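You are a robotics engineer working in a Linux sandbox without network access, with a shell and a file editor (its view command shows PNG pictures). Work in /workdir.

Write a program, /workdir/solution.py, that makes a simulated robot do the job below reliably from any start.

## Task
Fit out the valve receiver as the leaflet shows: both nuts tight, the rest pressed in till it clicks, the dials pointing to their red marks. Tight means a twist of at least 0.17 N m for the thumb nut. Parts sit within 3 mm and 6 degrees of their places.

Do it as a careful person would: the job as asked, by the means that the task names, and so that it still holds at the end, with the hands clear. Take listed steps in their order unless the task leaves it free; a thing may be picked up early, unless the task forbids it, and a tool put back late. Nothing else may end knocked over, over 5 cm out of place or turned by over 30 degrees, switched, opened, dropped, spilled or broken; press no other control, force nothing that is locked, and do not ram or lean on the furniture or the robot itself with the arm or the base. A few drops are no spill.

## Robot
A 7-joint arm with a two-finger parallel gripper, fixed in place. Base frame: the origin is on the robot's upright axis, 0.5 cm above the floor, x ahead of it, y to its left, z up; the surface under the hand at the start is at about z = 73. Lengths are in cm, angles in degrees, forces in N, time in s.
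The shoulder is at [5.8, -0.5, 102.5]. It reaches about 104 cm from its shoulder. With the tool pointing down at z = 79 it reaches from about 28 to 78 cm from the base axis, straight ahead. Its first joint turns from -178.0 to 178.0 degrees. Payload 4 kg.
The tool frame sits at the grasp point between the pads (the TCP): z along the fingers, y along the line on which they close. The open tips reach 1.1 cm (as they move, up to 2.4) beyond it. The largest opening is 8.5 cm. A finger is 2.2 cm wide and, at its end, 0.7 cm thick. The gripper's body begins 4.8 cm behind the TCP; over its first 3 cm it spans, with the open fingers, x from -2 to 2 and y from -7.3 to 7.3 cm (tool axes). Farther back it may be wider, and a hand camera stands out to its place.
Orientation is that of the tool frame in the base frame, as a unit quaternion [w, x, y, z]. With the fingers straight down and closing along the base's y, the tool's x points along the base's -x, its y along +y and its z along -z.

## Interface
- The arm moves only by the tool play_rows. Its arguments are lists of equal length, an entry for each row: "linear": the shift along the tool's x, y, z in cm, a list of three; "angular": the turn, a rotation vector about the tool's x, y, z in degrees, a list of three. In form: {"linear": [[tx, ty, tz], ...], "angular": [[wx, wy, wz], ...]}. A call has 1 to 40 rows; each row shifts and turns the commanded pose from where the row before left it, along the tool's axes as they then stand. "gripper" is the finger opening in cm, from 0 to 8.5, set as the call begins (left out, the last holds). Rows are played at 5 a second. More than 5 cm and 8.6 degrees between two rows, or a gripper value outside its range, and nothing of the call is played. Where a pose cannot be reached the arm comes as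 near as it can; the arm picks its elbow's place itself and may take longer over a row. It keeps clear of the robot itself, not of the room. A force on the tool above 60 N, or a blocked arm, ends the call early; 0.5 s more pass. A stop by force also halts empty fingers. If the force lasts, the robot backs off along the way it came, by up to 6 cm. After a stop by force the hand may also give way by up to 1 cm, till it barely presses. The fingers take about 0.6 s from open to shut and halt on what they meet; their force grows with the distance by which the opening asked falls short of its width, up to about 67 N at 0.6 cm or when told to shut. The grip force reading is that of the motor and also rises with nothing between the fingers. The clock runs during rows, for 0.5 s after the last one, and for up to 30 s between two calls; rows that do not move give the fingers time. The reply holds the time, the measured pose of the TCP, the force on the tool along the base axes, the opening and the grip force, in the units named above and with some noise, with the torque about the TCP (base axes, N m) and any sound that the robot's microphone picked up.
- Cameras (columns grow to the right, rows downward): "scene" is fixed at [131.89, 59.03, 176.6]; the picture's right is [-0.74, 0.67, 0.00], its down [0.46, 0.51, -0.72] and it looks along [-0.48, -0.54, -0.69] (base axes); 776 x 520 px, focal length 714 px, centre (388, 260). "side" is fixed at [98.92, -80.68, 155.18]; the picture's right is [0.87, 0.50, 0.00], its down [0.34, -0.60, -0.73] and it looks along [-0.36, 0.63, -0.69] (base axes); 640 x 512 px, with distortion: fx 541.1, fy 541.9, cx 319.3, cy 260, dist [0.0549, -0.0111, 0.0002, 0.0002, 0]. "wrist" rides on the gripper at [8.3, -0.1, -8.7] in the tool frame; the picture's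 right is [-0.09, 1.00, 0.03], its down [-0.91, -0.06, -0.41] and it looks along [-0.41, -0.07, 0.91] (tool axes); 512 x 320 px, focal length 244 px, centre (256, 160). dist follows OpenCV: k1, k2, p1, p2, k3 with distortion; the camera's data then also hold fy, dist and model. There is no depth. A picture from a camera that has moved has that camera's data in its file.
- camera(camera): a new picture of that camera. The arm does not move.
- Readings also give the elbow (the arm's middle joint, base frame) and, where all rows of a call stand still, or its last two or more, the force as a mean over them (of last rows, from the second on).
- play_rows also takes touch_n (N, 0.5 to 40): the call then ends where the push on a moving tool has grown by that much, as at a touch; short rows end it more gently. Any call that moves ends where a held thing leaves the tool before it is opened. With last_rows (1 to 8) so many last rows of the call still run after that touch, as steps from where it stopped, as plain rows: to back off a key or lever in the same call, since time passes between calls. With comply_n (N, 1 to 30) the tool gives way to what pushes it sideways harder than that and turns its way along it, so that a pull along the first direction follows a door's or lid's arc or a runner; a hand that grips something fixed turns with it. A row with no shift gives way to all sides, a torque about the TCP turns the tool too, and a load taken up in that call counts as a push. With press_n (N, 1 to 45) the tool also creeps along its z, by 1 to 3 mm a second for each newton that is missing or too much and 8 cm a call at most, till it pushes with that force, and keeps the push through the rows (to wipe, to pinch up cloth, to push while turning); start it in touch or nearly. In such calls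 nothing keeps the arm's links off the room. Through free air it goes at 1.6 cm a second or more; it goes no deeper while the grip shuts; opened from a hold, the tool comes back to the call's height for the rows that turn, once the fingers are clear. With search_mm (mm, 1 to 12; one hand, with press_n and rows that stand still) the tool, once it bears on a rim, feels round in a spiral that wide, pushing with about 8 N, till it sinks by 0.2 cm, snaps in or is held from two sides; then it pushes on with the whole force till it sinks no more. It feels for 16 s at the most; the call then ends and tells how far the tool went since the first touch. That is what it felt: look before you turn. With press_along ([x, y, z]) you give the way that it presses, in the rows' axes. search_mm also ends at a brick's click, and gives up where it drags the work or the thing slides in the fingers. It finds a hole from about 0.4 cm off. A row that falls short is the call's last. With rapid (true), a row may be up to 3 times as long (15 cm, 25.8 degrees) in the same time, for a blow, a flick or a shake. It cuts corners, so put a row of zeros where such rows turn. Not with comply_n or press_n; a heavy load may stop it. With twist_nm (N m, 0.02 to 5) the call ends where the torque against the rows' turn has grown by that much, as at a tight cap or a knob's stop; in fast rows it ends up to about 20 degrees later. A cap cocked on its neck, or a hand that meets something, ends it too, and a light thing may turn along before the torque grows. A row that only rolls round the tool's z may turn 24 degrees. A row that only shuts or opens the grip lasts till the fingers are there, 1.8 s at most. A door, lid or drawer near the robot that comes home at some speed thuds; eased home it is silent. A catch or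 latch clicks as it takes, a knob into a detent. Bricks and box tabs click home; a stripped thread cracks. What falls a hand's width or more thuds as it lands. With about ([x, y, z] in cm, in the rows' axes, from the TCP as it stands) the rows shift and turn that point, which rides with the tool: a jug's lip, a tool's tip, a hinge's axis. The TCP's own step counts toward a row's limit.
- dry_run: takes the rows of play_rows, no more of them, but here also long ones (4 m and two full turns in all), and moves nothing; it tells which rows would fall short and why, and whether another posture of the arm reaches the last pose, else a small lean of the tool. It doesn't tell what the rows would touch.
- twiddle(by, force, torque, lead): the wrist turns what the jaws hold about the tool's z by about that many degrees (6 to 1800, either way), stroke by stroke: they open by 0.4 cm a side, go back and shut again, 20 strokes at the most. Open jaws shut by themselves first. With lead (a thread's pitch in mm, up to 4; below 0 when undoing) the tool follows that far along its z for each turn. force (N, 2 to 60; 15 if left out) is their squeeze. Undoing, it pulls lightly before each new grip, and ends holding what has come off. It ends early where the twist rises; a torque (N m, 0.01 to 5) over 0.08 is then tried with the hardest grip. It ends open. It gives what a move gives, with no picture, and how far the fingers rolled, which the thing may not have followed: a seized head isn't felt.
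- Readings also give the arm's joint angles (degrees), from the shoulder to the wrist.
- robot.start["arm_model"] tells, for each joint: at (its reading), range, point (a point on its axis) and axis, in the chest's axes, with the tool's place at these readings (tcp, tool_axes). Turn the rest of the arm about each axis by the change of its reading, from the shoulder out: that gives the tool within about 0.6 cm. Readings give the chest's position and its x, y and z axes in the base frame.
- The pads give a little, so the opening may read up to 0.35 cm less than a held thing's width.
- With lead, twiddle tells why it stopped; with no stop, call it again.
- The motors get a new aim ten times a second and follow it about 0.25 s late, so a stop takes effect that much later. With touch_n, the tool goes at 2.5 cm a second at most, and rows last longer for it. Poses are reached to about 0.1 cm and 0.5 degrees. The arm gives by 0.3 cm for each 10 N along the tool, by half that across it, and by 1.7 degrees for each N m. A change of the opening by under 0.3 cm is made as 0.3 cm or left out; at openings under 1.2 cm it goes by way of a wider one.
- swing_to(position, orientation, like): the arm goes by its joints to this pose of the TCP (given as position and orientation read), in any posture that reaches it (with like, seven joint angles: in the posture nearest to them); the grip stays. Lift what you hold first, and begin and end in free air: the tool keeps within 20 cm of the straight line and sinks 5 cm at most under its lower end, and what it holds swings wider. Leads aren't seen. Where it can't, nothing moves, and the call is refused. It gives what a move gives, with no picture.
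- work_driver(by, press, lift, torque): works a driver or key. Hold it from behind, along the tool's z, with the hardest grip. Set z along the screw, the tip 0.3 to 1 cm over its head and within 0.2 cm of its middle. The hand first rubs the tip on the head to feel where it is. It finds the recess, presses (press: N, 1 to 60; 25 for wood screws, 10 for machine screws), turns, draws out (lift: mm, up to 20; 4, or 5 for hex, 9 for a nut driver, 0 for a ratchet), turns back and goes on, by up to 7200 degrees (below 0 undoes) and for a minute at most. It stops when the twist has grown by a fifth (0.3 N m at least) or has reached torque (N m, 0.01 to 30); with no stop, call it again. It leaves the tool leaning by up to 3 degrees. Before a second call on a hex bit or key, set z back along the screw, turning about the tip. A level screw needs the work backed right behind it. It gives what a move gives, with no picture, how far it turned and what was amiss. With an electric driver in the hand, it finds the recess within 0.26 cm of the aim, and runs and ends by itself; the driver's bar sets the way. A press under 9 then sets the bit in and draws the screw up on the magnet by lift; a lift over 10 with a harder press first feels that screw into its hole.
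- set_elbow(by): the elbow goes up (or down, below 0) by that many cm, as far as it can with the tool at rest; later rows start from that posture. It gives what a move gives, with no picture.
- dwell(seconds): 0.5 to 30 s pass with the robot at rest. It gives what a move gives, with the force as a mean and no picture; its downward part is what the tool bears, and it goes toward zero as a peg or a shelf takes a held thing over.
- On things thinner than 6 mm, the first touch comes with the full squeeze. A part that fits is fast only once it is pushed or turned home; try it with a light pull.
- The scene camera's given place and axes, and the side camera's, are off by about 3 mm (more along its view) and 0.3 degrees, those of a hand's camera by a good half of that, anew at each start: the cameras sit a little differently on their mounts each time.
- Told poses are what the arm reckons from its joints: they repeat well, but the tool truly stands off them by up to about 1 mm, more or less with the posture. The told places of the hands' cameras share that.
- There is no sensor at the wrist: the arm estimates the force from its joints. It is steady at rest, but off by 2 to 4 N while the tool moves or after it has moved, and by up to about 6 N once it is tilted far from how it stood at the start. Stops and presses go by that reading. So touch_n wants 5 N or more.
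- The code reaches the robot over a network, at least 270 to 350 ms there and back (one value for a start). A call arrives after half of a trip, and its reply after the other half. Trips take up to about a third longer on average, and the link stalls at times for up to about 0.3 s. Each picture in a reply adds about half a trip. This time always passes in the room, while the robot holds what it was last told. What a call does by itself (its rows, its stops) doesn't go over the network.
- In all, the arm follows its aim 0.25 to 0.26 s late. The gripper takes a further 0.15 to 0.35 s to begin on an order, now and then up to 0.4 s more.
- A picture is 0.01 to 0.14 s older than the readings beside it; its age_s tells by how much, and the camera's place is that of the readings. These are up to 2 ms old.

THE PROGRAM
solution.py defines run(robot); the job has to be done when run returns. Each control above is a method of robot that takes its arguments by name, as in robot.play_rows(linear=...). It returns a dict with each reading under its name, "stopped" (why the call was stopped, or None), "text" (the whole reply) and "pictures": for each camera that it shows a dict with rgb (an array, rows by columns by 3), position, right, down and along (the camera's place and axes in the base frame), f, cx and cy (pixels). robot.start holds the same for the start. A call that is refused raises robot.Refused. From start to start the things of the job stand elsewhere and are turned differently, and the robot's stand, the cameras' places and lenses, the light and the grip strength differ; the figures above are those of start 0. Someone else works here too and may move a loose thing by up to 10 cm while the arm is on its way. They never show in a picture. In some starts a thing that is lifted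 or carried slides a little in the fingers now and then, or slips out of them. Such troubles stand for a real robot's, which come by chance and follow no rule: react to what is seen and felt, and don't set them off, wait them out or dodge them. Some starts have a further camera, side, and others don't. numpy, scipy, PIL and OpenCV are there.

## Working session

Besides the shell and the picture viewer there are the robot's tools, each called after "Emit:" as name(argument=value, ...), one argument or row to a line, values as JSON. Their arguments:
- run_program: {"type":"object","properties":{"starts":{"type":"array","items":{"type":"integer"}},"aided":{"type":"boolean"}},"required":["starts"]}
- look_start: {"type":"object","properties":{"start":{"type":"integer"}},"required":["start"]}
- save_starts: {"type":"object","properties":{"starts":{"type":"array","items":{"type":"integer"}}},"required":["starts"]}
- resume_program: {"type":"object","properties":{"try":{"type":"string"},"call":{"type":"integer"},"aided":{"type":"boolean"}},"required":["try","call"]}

Start 0 reads:
time: 0.0
position: [43.69, 14.2, 107.52]
orientation: [0.0, -0.001, 1.0, -0.001]
contact_force: [0.0, 0.0, 0.0]
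torque: [0.0, 0.0, 0.0]
grip_width: 8.52
grasp_force: 0.1
joint angles: [-22.3, 23.5, -63.8, 85.1, 21.2, 84.5, 138.5]
elbow: [20.71, -7.0, 141.29]
chest position: [0.0, 0.01, 102.49]
chest axes: [[1.0, 0.0, 0.0], [0.0, 1.0, 0.0], [0.0, 0.0, 1.0]]
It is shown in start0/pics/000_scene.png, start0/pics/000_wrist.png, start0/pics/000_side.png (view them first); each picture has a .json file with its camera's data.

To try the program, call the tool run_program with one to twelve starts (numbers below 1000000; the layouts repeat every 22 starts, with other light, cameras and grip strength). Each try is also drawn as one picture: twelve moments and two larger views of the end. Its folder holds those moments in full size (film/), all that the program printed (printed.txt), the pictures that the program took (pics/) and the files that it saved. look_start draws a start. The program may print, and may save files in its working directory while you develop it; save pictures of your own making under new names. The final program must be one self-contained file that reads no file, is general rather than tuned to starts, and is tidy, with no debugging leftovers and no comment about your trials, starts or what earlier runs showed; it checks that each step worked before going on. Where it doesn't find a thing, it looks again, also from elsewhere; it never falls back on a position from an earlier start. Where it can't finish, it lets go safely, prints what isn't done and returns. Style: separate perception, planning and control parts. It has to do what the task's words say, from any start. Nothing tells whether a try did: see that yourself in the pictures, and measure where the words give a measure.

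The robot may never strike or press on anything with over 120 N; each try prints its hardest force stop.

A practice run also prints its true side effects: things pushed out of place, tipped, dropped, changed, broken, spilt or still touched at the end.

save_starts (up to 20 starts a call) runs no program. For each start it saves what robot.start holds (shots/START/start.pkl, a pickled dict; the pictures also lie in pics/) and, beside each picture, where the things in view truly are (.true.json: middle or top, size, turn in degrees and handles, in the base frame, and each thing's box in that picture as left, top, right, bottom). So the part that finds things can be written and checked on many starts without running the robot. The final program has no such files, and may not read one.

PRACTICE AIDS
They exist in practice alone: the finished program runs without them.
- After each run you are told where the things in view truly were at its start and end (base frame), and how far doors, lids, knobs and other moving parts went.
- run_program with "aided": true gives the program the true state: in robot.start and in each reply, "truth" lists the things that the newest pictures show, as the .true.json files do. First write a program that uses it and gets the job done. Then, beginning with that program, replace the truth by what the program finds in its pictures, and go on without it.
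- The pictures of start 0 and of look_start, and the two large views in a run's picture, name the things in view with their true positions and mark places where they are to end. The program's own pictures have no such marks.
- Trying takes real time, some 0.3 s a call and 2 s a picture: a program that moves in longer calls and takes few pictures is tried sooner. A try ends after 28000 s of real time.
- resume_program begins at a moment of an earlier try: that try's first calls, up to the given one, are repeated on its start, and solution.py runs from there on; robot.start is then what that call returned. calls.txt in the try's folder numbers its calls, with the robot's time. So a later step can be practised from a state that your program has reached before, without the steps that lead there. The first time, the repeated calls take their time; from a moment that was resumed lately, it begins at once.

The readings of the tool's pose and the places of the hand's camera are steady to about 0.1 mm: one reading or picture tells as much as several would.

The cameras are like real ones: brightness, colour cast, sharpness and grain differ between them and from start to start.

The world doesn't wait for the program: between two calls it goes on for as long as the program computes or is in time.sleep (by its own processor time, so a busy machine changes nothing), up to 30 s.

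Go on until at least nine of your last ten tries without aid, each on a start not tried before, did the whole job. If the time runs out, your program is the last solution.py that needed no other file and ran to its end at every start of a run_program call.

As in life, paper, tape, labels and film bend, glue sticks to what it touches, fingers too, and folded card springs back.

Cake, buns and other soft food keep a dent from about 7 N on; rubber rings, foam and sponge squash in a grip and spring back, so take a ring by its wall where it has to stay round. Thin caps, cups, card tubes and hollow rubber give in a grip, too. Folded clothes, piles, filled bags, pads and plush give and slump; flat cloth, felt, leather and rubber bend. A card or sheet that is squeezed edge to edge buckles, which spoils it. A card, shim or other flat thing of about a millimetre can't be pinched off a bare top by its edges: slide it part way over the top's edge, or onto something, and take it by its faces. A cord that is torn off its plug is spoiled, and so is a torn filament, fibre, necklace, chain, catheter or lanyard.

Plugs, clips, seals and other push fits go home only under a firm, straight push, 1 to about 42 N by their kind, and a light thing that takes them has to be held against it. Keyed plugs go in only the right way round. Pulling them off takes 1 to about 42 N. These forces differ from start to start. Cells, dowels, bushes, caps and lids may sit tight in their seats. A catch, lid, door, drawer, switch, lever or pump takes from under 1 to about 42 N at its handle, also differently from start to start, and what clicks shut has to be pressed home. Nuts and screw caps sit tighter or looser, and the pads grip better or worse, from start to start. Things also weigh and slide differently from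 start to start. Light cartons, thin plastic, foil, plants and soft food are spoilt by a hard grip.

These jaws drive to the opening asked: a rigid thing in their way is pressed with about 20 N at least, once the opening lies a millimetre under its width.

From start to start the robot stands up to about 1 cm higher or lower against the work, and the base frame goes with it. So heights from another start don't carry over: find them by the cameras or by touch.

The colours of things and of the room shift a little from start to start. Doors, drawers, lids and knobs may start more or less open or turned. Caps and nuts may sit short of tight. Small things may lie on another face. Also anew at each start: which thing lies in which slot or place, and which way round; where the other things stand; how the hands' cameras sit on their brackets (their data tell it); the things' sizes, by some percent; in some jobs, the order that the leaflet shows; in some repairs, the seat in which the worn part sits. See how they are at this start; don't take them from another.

```bash
cd /workdir; ls -laR . | head -50; cat start0/pics/*.json; nproc; free -g; python3 -c "import cv2, scipy, numpy; print(cv2.__version__, scipy.__version__, numpy.__version__)"; pip list 2>/dev/null
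```

```text
.:
total 16
drwxr-xr-x  4 agent agent 4096 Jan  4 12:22 .
drwxr-xr-x 22 root  root  4096 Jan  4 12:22 ..
drwxr-xr-x  2 agent agent 4096 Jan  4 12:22 pics
drwxr-xr-x  3 agent agent 4096 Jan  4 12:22 start0

./pics:
total 8
drwxr-xr-x 2 agent agent 4096 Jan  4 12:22 .
drwxr-xr-x 4 agent agent 4096 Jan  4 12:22 ..

./start0:
total 12
drwxr-xr-x 3 agent agent 4096 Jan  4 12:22 .
drwxr-xr-x 4 agent agent 4096 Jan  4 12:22 ..
drwxr-xr-x 2 agent agent 4096 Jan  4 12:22 pics

./start0/pics:
total 1400
drwxr-xr-x 2 agent agent   4096 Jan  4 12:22 .
drwxr-xr-x 3 agent agent   4096 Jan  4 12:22 ..
-rw-r--r-- 1 agent agent    196 Jan  1  1970 000_scene.json
-rw-r--r-- 1 agent agent 670939 Jan  1  1970 000_scene.png
-rw-r--r-- 1 agent agent    274 Jan  1  1970 000_side.json
-rw-r--r-- 1 agent agent 478303 Jan  1  1970 000_side.png
-rw-r--r-- 1 agent agent    198 Jan  1  1970 000_wrist.json
-rw-r--r-- 1 agent agent 258509 Jan  1  1970 000_wrist.png
{"position": [131.89, 59.03, 176.6], "right": [-0.7445, 0.6676, 0.0], "down": [0.4604, 0.5134, -0.7242], "along": [-0.4835, -0.5392, -0.6896], "f": 714.3, "cx": 388.0, "cy": 260.0, "age_s": 0.077}{"position": [98.92, -80.68, 155.18], "right": [0.8688, 0.4952, 0.0], "down": [0.3408, -0.5979, -0.7255], "along": [-0.3593, 0.6303, -0.6882], "f": 541.1, "cx": 319.3, "cy": 260.0, "fy": 541.9, "dist": [0.0549, -0.0111, 0.0002, 0.0002, 0], "model": "radial", "age_s": 0.121}{"position": [35.41, 14.12, 116.22], "right": [0.0846, 0.9958, -0.0355], "down": [0.9087, -0.0625, 0.4128], "along": [0.4088, -0.0671, -0.9102], "f": 244.2, "cx": 256.0, "cy": 160.0, "age_s": 0.036}2
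               total        used        free      shared  buff/cache   available
Mem:               3           0           3           0           0           3
Swap:              0           0           0
4.12.0 1.16.1 2.3.5
```

View /workdir/start0/pics/000_scene.png

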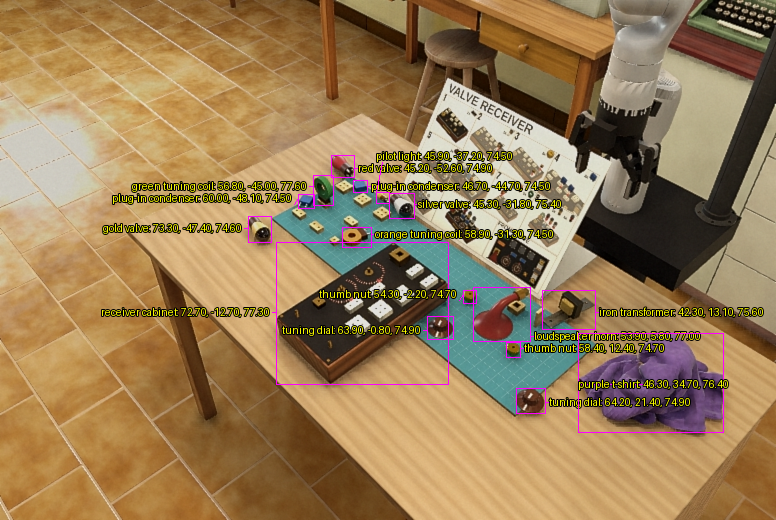

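View /workdir/start0/pics/000_wrist.png

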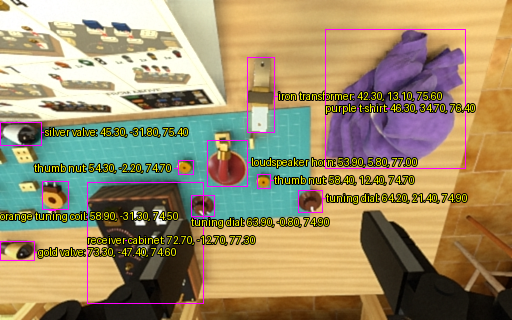

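View /workdir/start0/pics/000_side.png

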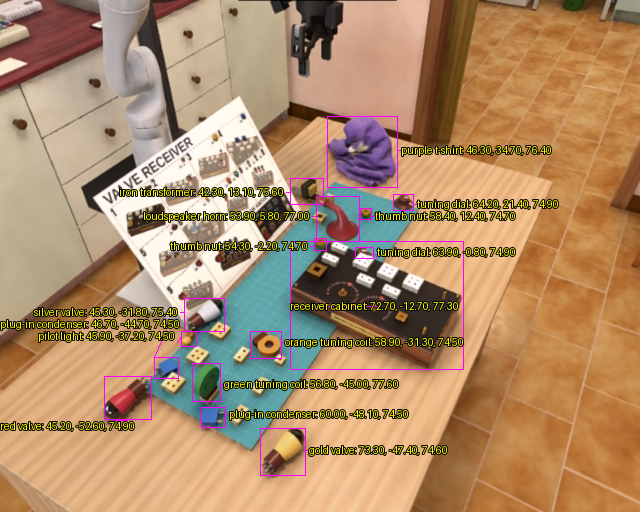

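Emit:
save_starts(
  starts=[0,1,2,3,4,5,6,7,8,9,10,11,12,13,14,15,16,17,18,19],
)

```text
shots/0: start.pkl, pics/000_scene.true.json, pics/000_wrist.true.json, pics/000_side.true.json
shots/1: start.pkl, pics/000_scene.true.json, pics/000_wrist.true.json, pics/000_side.true.json
shots/2: start.pkl, pics/000_scene.true.json, pics/000_wrist.true.json, pics/000_side.true.json
shots/3: start.pkl, pics/000_scene.true.json, pics/000_wrist.true.json, pics/000_side.true.json
shots/4: start.pkl, pics/000_scene.true.json, pics/000_wrist.true.json, pics/000_side.true.json
shots/5: start.pkl, pics/000_scene.true.json, pics/000_wrist.true.json, pics/000_side.true.json
shots/6: start.pkl, pics/000_scene.true.json, pics/000_wrist.true.json, pics/000_side.true.json
start 7: the simulator could not run this start; take another
shots/8: start.pkl, pics/000_scene.true.json, pics/000_wrist.true.json, pics/000_side.true.json
start 9: the simulator could not run this start; take another
shots/10: start.pkl, pics/000_scene.true.json, pics/000_wrist.true.json, pics/000_side.true.json
shots/11: start.pkl, pics/000_scene.true.json, pics/000_wrist.true.json, pics/000_side.true.json
shots/12: start.pkl, pics/000_scene.true.json, pics/000_wrist.true.json, pics/000_side.true.json
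shots/13: start.pkl, pics/000_scene.true.json, pics/000_wrist.true.json, pics/000_side.true.json
shots/14: start.pkl, pics/000_scene.true.json, pics/000_wrist.true.json, pics/000_side.true.json
shots/15: start.pkl, pics/000_scene.true.json, pics/000_wrist.true.json, pics/000_side.true.json
shots/16: start.pkl, pics/000_scene.true.json, pics/000_wrist.true.json, pics/000_side.true.json
shots/17: start.pkl, pics/000_scene.true.json, pics/000_wrist.true.json, pics/000_side.true.json
shots/18: start.pkl, pics/000_scene.true.json, pics/000_wrist.true.json, pics/000_side.true.json
shots/19: start.pkl, pics/000_scene.true.json, pics/000_wrist.true.json, pics/000_side.true.json
```

Emit:
save_starts(
  starts=[20,21,22,23,29,31],
)

```text
shots/20: start.pkl, pics/000_scene.true.json, pics/000_wrist.true.json, pics/000_side.true.json
start 21: the simulator could not run this start; take another
shots/22: start.pkl, pics/000_scene.true.json, pics/000_wrist.true.json, pics/000_side.true.json
shots/23: start.pkl, pics/000_scene.true.json, pics/000_wrist.true.json, pics/000_side.true.json
shots/29: start.pkl, pics/000_scene.true.json, pics/000_wrist.true.json, pics/000_side.true.json
shots/31: start.pkl, pics/000_scene.true.json, pics/000_wrist.true.json, pics/000_side.true.json
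```

View /workdir/tmp/sc0.png

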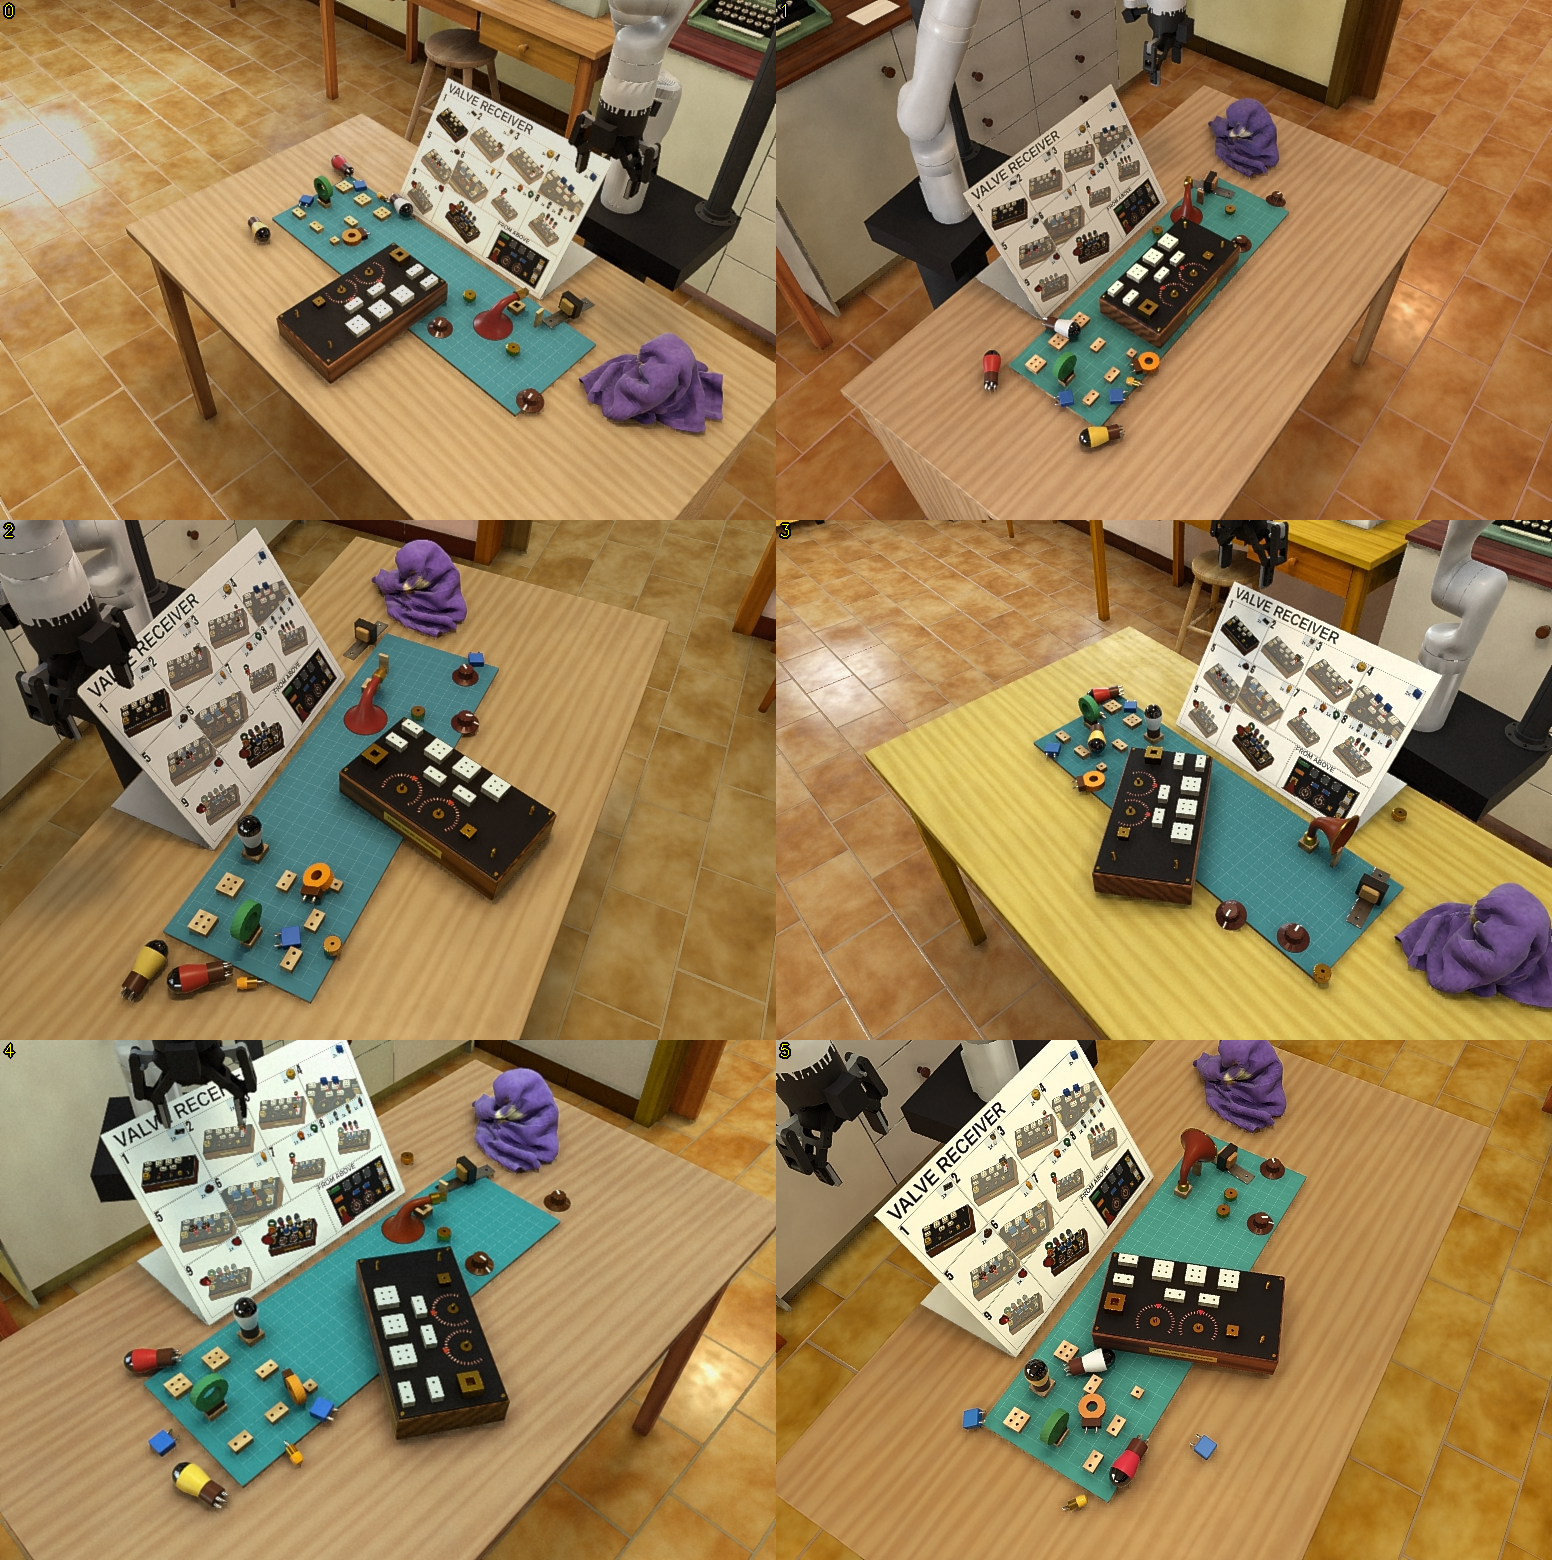

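View /workdir/tmp/sc1.png

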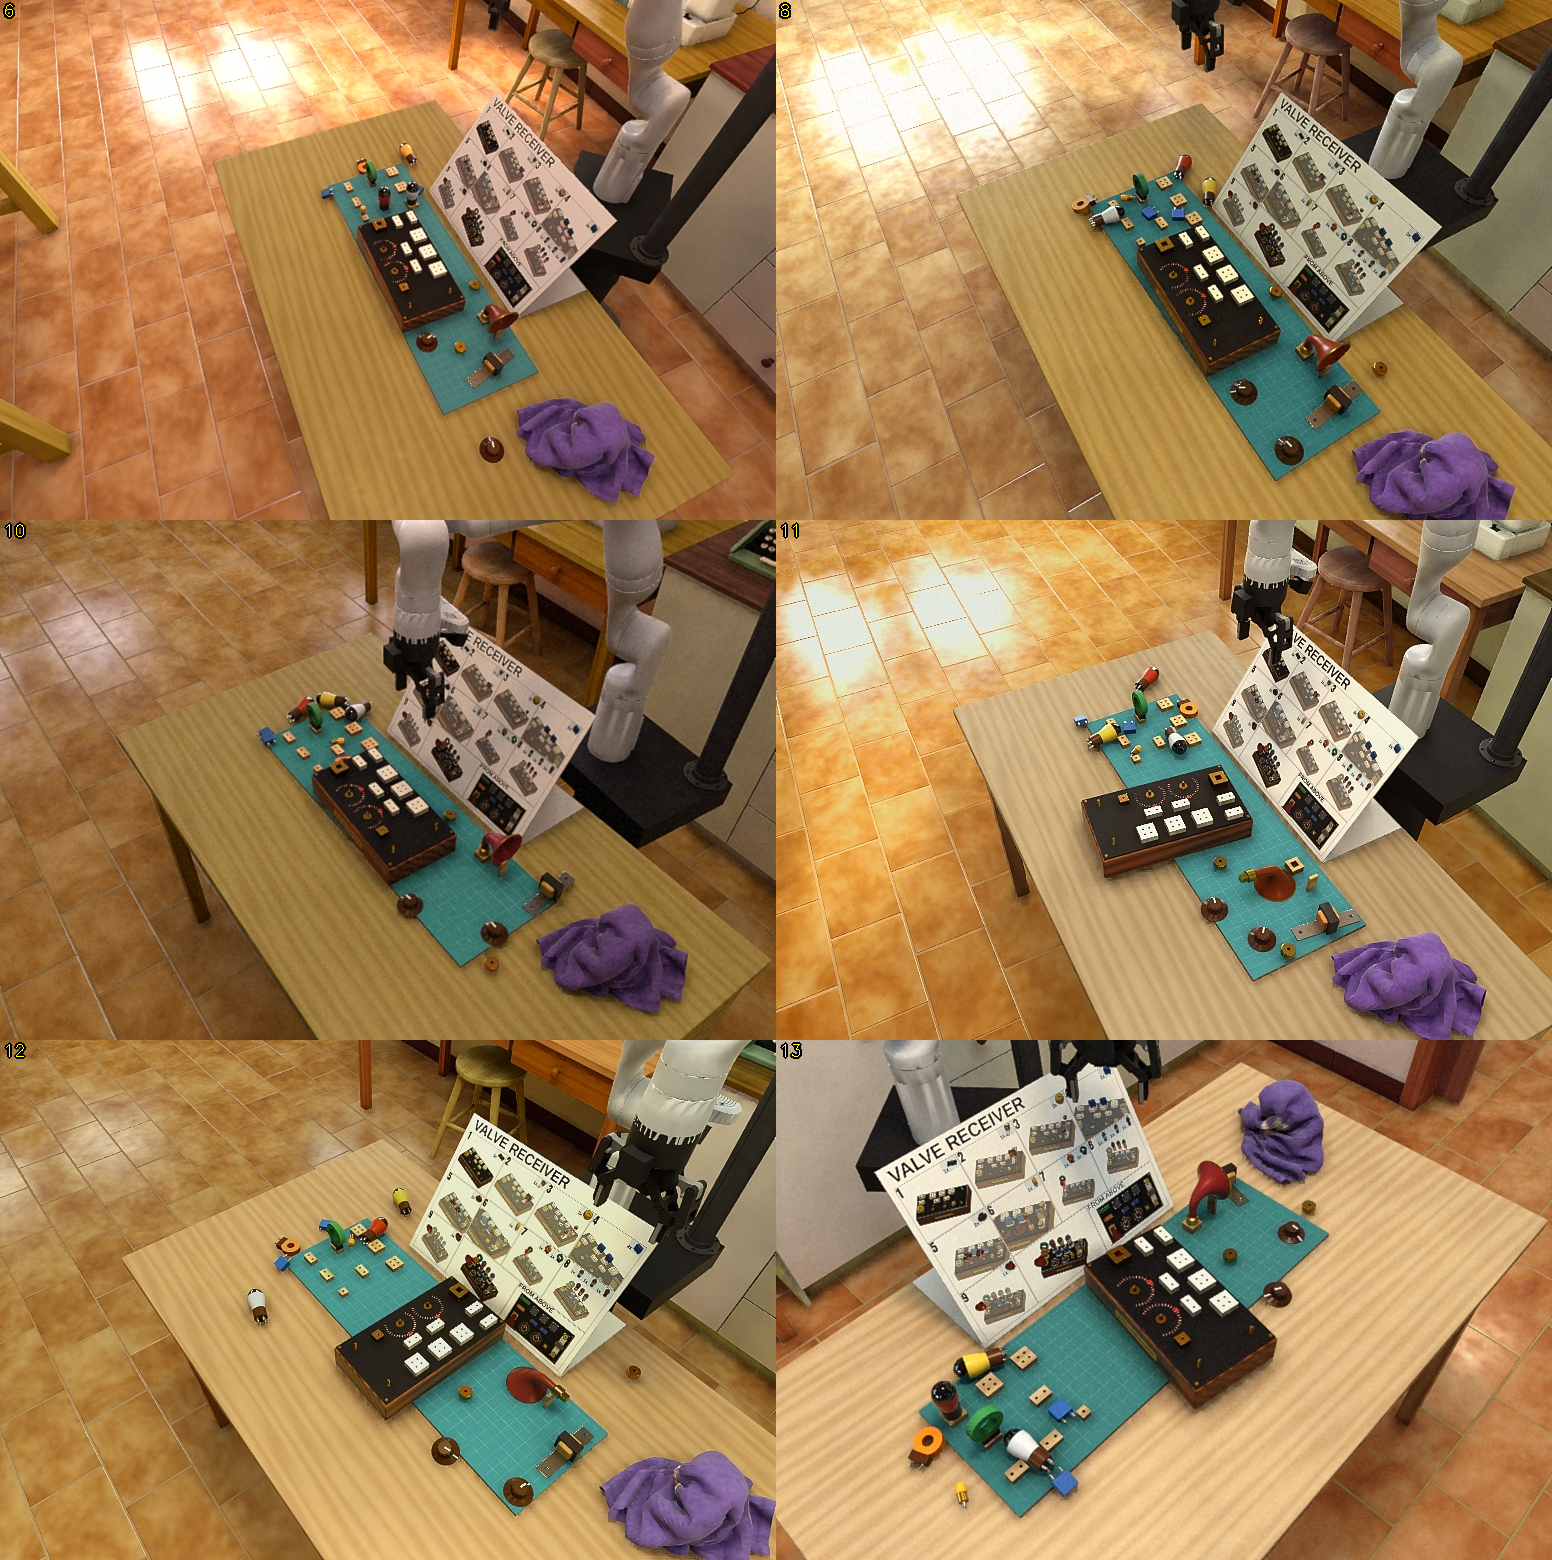

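View /workdir/tmp/sc2.png

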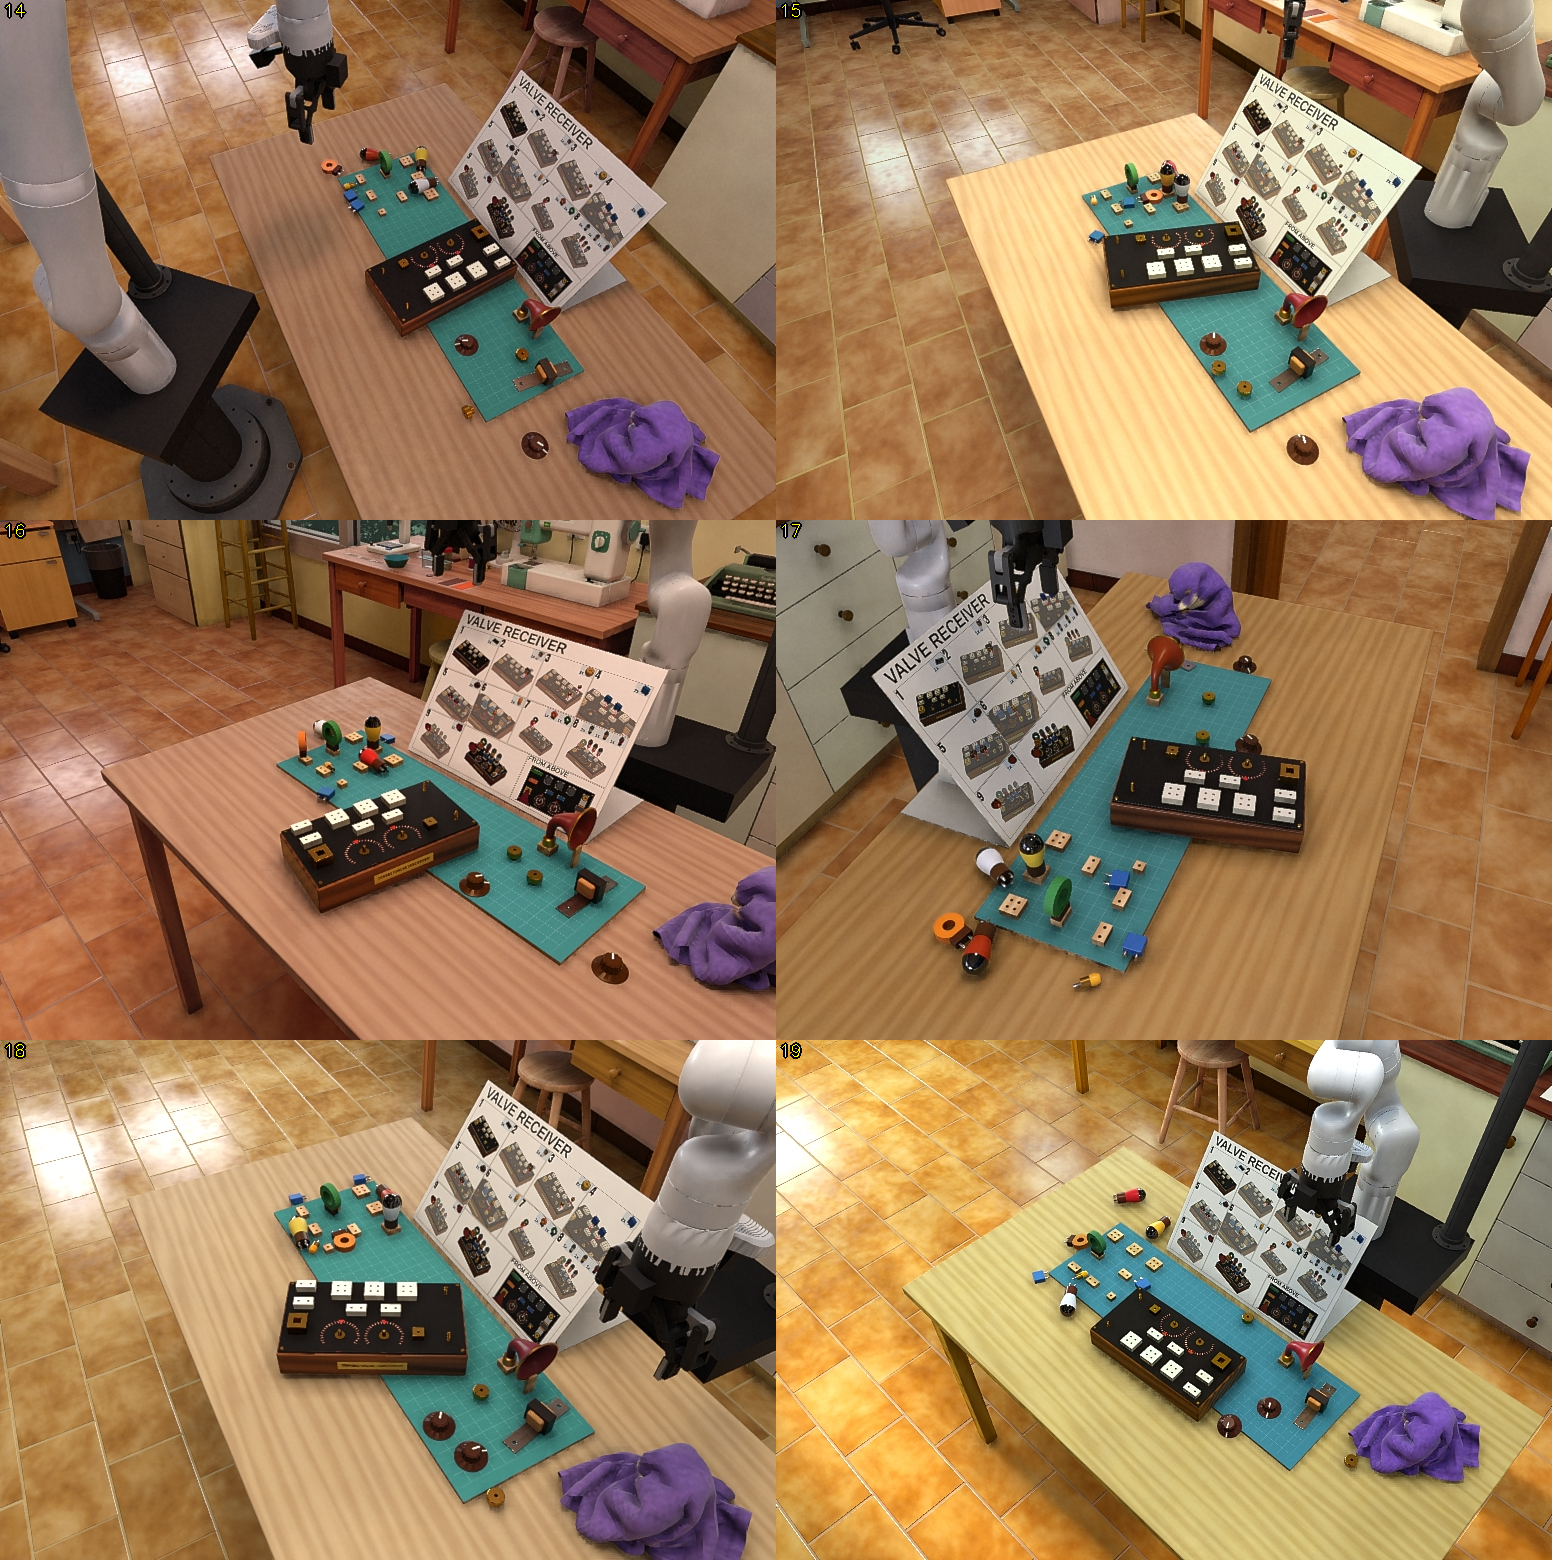

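View /workdir/tmp/sc3.png

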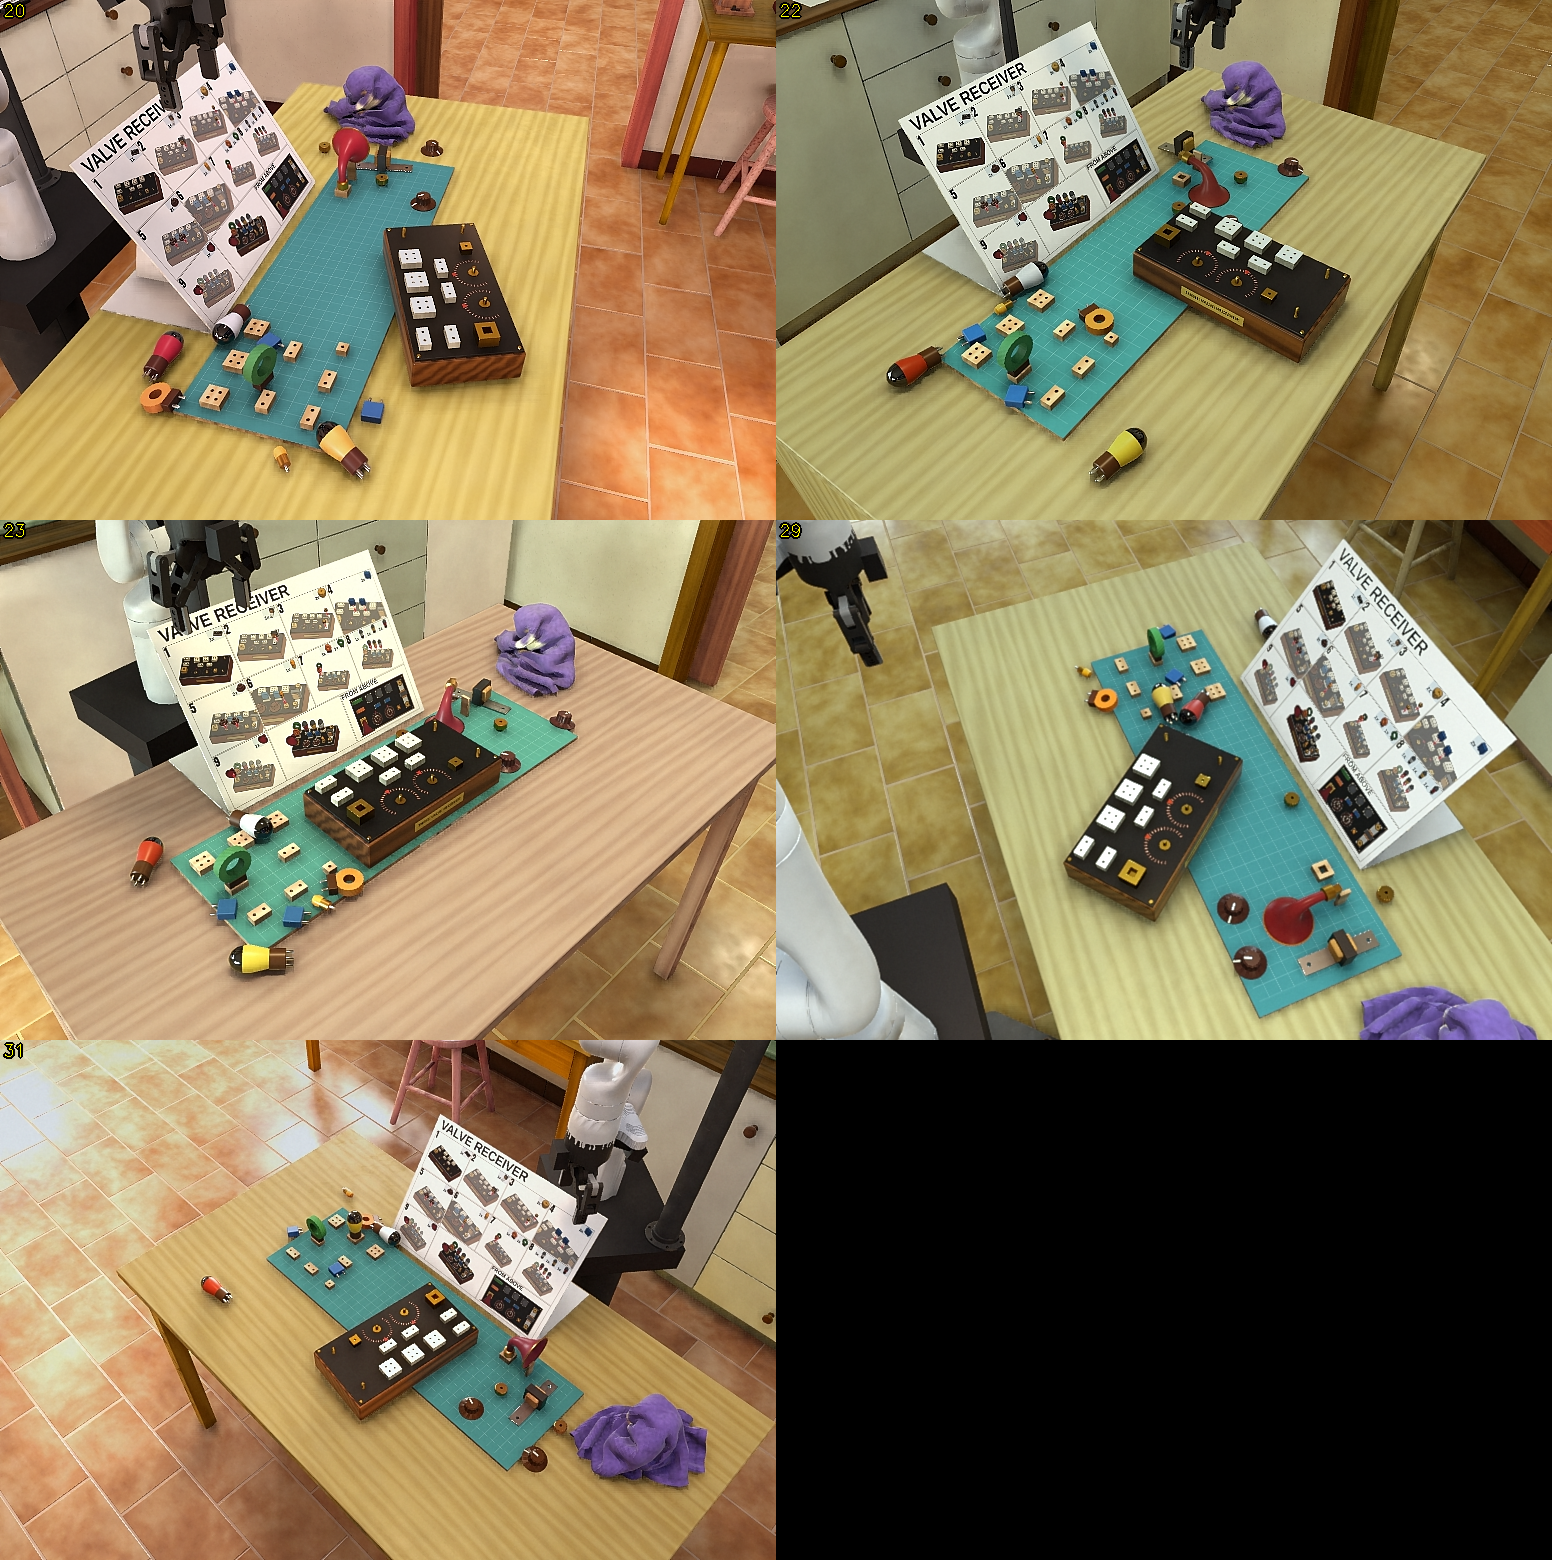

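```bash
cd /workdir
cat > solution.py <<'E'
import numpy as np, pickle, time, os
from scipy.spatial.transform import Rotation as Rot
def pose(r):
    q=r['orientation'];return np.array(r['position'],float),Rot.from_quat([q[1],q[2],q[3],q[0]]).as_matrix()
class A:
    def __init__(s,robot):
        s.r=robot;s.last=robot.start;s.p,s.R=pose(s.last)
        c=robot.start['pictures']['wrist']
        s.cp=s.R.T@(c['position']-s.p);s.cR=s.R.T@np.c_[c['right'],c['down'],c['along']]
        s.log=[]
    def go(s,p,R,**k):
        p=np.array(p,float)
        rv=Rot.from_matrix(s.R.T@R).as_rotvec()
        n=int(max(np.linalg.norm(p-s.p)/4,np.degrees(np.linalg.norm(rv))/8))+1
        L=[];W=[];Rc=s.R
        for i in range(n):
            L.append((Rc.T@(p-s.p)/n).tolist());W.append(np.degrees(rv/n).tolist());Rc=Rc@Rot.from_rotvec(rv/n).as_matrix()
        t=time.time()
        d=s.r.dry_run(linear=L,angular=W);print('DRY',d['text'],list(d))
        r=s.r.play_rows(linear=L,angular=W,**k)
        print('REAL',time.time()-t,r['text'],list(r),list(r['pictures']))
        s.p,s.R=pose(r);print('err',s.p-p)
    def look(s,tgt,d,az,el,name):
        az,el=np.radians([az,el])
        al=np.array([np.cos(az)*np.cos(el),np.sin(az)*np.cos(el),-np.sin(el)])
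        ri=np.array([-np.sin(az),np.cos(az),0])
        C=np.c_[ri,np.cross(al,ri),al]
        R=C@s.cR.T
        u,_,v=np.linalg.svd(R);R=u@v
        s.go(np.array(tgt)-al*d-R@s.cp,R)
        t=time.time();r=s.r.camera(camera='wrist');print('CAM',time.time()-t,r['text'],list(r))
        s.log.append((name,r))
def run(robot):
    print(os.getcwd(),dir(robot))
    print(robot.start.get('truth'))
    a=A(robot)
    a.look([72,-12,80],30,0,70,'cab')
    a.look([66,-12,80],18,0,75,'cab')
    a.look([76,-12,80],18,0,75,'cab')
    a.look([72,-12,80],30,0,70,'cab')
    a.look([55,-42,75],30,0,70,'parts')
    a.look([50,-42,75],22,0,70,'parts')
    a.look([72,-12,80],30,0,70,'cab')
    a.look([55,10,75],25,0,70,'parts')
    a.look([72,-12,80],35,0,70,'cab')
    a.look([60,-12,80],35,90,70,'cab')
    a.look([38,-12,87],35,180,45,'leaf')
    a.look([40,0,80],22,180,45,'leaf')
    a.look([40,-12,80],22,180,45,'leaf')
    a.look([40,-22,80],22,180,45,'leaf')
    a.look([33,-22,90],22,180,45,'leaf')
    a.look([33,-12,90],22,180,45,'leaf')
    a.look([33,0,90],22,180,45,'leaf')
    pickle.dump(a.log,open('log.pkl','wb'))
E
grep -h -o '"name": "receiver leaflet[^}]*' shots/0/pics/*true.json shots/22/pics/*true.json
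```

```text
"name": "receiver leaflet", "centre": [34.2, -14.1, 86.3], "size": [42.0, 19.3, 26.5], "yaw": 90.0, "tilt": 0, "foot_top_z": [73.0, 99.5], "box": [122, 21, 384, 297]
"name": "receiver leaflet", "centre": [34.2, -14.1, 86.3], "size": [42.0, 19.3, 26.5], "yaw": 90.0, "tilt": 0, "foot_top_z": [73.0, 99.5], "box": [343, 63, 561, 309]
"name": "receiver leaflet", "centre": [34.2, -14.1, 86.3], "size": [42.0, 19.3, 26.5], "yaw": 90.0, "tilt": 0, "foot_top_z": [73.0, 99.5], "box": [0, 0, 264, 21]
```

Emit:
run_program(
  starts=[0],
  aided=true,
)

```text
start 0: the program ran to its end; ended at 46 s after 51 calls; force stops 0; side effects: none; picture: runs/003_start0/film.png
truly, at the start (base frame, cm): receiver cabinet middle [72.7, -12.7, 77.3], turned -1.0 degrees; iron transformer middle [42.3, 13.1, 75.6], turned 83.0 degrees; red valve middle [45.2, -52.6, 74.9], turned -170.0 degrees; gold valve middle [73.3, -47.4, 74.6], turned -169.0 degrees; silver valve middle [45.3, -31.8, 75.4], turned 172.0 degrees; green tuning coil middle [56.8, -45.0, 77.6], turned 90.0 degrees; orange tuning coil middle [58.9, -31.3, 74.5], turned 77.0 degrees; plug-in condenser middle [60.0, -48.1, 74.5], turned -62.0 degrees; plug-in condenser middle [46.7, -44.7, 74.5], turned 156.0 degrees; tuning dial middle [63.9, -0.8, 74.9], turned -63.0 degrees; tuning dial middle [64.2, 21.4, 74.9], turned -78.0 degrees; pilot light middle [45.9, -37.2, 74.5], turned 14.0 degrees; thumb nut middle [54.3, -2.2, 74.7], turned 46.0 degrees; thumb nut middle [58.4, 12.4, 74.7], turned 175.0 degrees; loudspeaker horn middle [53.9, 5.8, 77.0], turned 79.0 degrees; purple t-shirt middle [46.3, 34.7, 76.4], its own corners (two of the hem, then the upper outer ends) [[53.8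, 35.0, 73.2], [47.1, 34.6, 73.1], [42.5, 44.1, 73.1], [52.7, 26.6, 73.1]], the middle of its top edge [36.5, 36.8, 73.3], 21% lying open
truly, at the end (base frame, cm): receiver cabinet middle [72.7, -12.7, 77.3], turned -1.0 degrees; iron transformer middle [42.3, 13.1, 75.6], turned 83.0 degrees; red valve middle [45.2, -52.6, 74.9], turned -170.0 degrees; gold valve middle [69.5, -65.0, 74.6], turned -169.0 degrees; silver valve middle [45.3, -31.8, 75.4], turned 172.0 degrees; green tuning coil middle [56.8, -45.0, 77.6], turned 90.0 degrees; orange tuning coil middle [58.9, -31.3, 74.5], turned 77.0 degrees; plug-in condenser middle [60.0, -48.1, 74.5], turned -62.0 degrees; plug-in condenser middle [46.7, -44.7, 74.5], turned 156.0 degrees; tuning dial middle [63.9, -0.8, 74.9], turned -63.0 degrees; tuning dial middle [64.2, 21.4, 74.9], turned -78.0 degrees; pilot light middle [45.9, -37.2, 74.5], turned 14.0 degrees; thumb nut middle [54.3, -2.2, 74.7], turned 46.0 degrees; thumb nut middle [58.4, 12.4, 74.7], turned 175.0 degrees; loudspeaker horn middle [53.9, 5.8, 77.0], turned 79.0 degrees; teal project board middle [56.7, -14.0, 75.5], turned 90.0 degrees
ow 1: joint 6, 7 at its end (1 is at the shoulder); short by 1.0 cm and 7.0 degrees; another posture of the arm reaches the last pose) ['stopped', 'text', 'would fall short', 'truth', 'pictures']
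REAL 1.8230435848236084 time: 43.0
position: [65.17, -9.85, 102.25]
orientation: [-0.023, -0.109, 0.993, 0.028]
contact_force: [0.9, -1.0, -0.7]
torque: [0.01, 0.02, 0.08]
grip_width: 8.52
grasp_force: 0.2
joint angles: [-27.4, 67.6, -103.1, 39.2, 81.0, 117.4, 175.3]
elbow: [39.7, -19.0, 119.1]
out of reach, approached as far as the arm can: row 1 (row 1: joint 6, 7 at its end (1 is at the shoulder); short by 1.0 cm and 7.0 degrees)
joints allow a turn about the tool's z of: [360.0, 0.0]
chest position: [0.0, 0.01, 102.49]
chest axes: [[1.0, 0.0, 0.0], [0.0, 1.0, 0.0], [0.0, 0.0, 1.0]] ['stopped', 'text', 'time', 'position', 'orientation', 'contact_force', 'torque', 'grip_width', 'grasp_force', 'joint angles', 'elbow', 'out of reach, approached as far as the arm can', "joints allow a turn about the tool's z of", 'chest position', 'chest axes', 'truth', 'pictures'] []
err [27.37989805  3.23857125  1.904959  ]
CAM 0.7504010200500488 taken ['stopped', 'text', 'taken', 'truth', 'pictures']
DRY would fall short: row 1, 2, 3, 4, 5, 6, 7, 8, 9, 10, 11, 12, 13, 14, 15, 16, 17, 18, 19, 20, 21, 22 (row 1: joint 6, 7 at its end (1 is at the shoulder); short by 0.9 cm and 7.0 degrees; another posture of the arm reaches the last pose) ['stopped', 'text', 'would fall short', 'truth', 'pictures']
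REAL 1.9345135688781738 time: 45.1
position: [64.83, -9.72, 102.13]
orientation: [-0.024, -0.12, 0.992, 0.027]
contact_force: [-0.2, -1.9, 0.2]
torque: [0.21, -0.09, 0.13]
grip_width: 8.52
grasp_force: 0.1
joint angles: [-28.1, 67.7, -103.4, 40.8, 80.6, 117.4, 175.5]
elbow: [39.5, -19.4, 119.0]
out of reach, approached as far as the arm can: row 1 (row 1: joint 6, 7 at its end (1 is at the shoulder); short by 0.9 cm and 7.0 degrees)
joints allow a turn about the tool's z of: [360.0, 0.0]
chest position: [0.0, 0.01, 102.49]
chest axes: [[1.0, 0.0, 0.0], [0.0, 1.0, 0.0], [0.0, 0.0, 1.0]] ['stopped', 'text', 'time', 'position', 'orientation', 'contact_force', 'torque', 'grip_width', 'grasp_force', 'joint angles', 'elbow', 'out of reach, approached as far as the arm can', "joints allow a turn about the tool's z of", 'chest position', 'chest axes', 'truth', 'pictures'] []
err [27.03989805 -8.63142875  1.784959  ]
CAM 0.6533386707305908 taken ['stopped', 'text', 'taken', 'truth', 'pictures']
```

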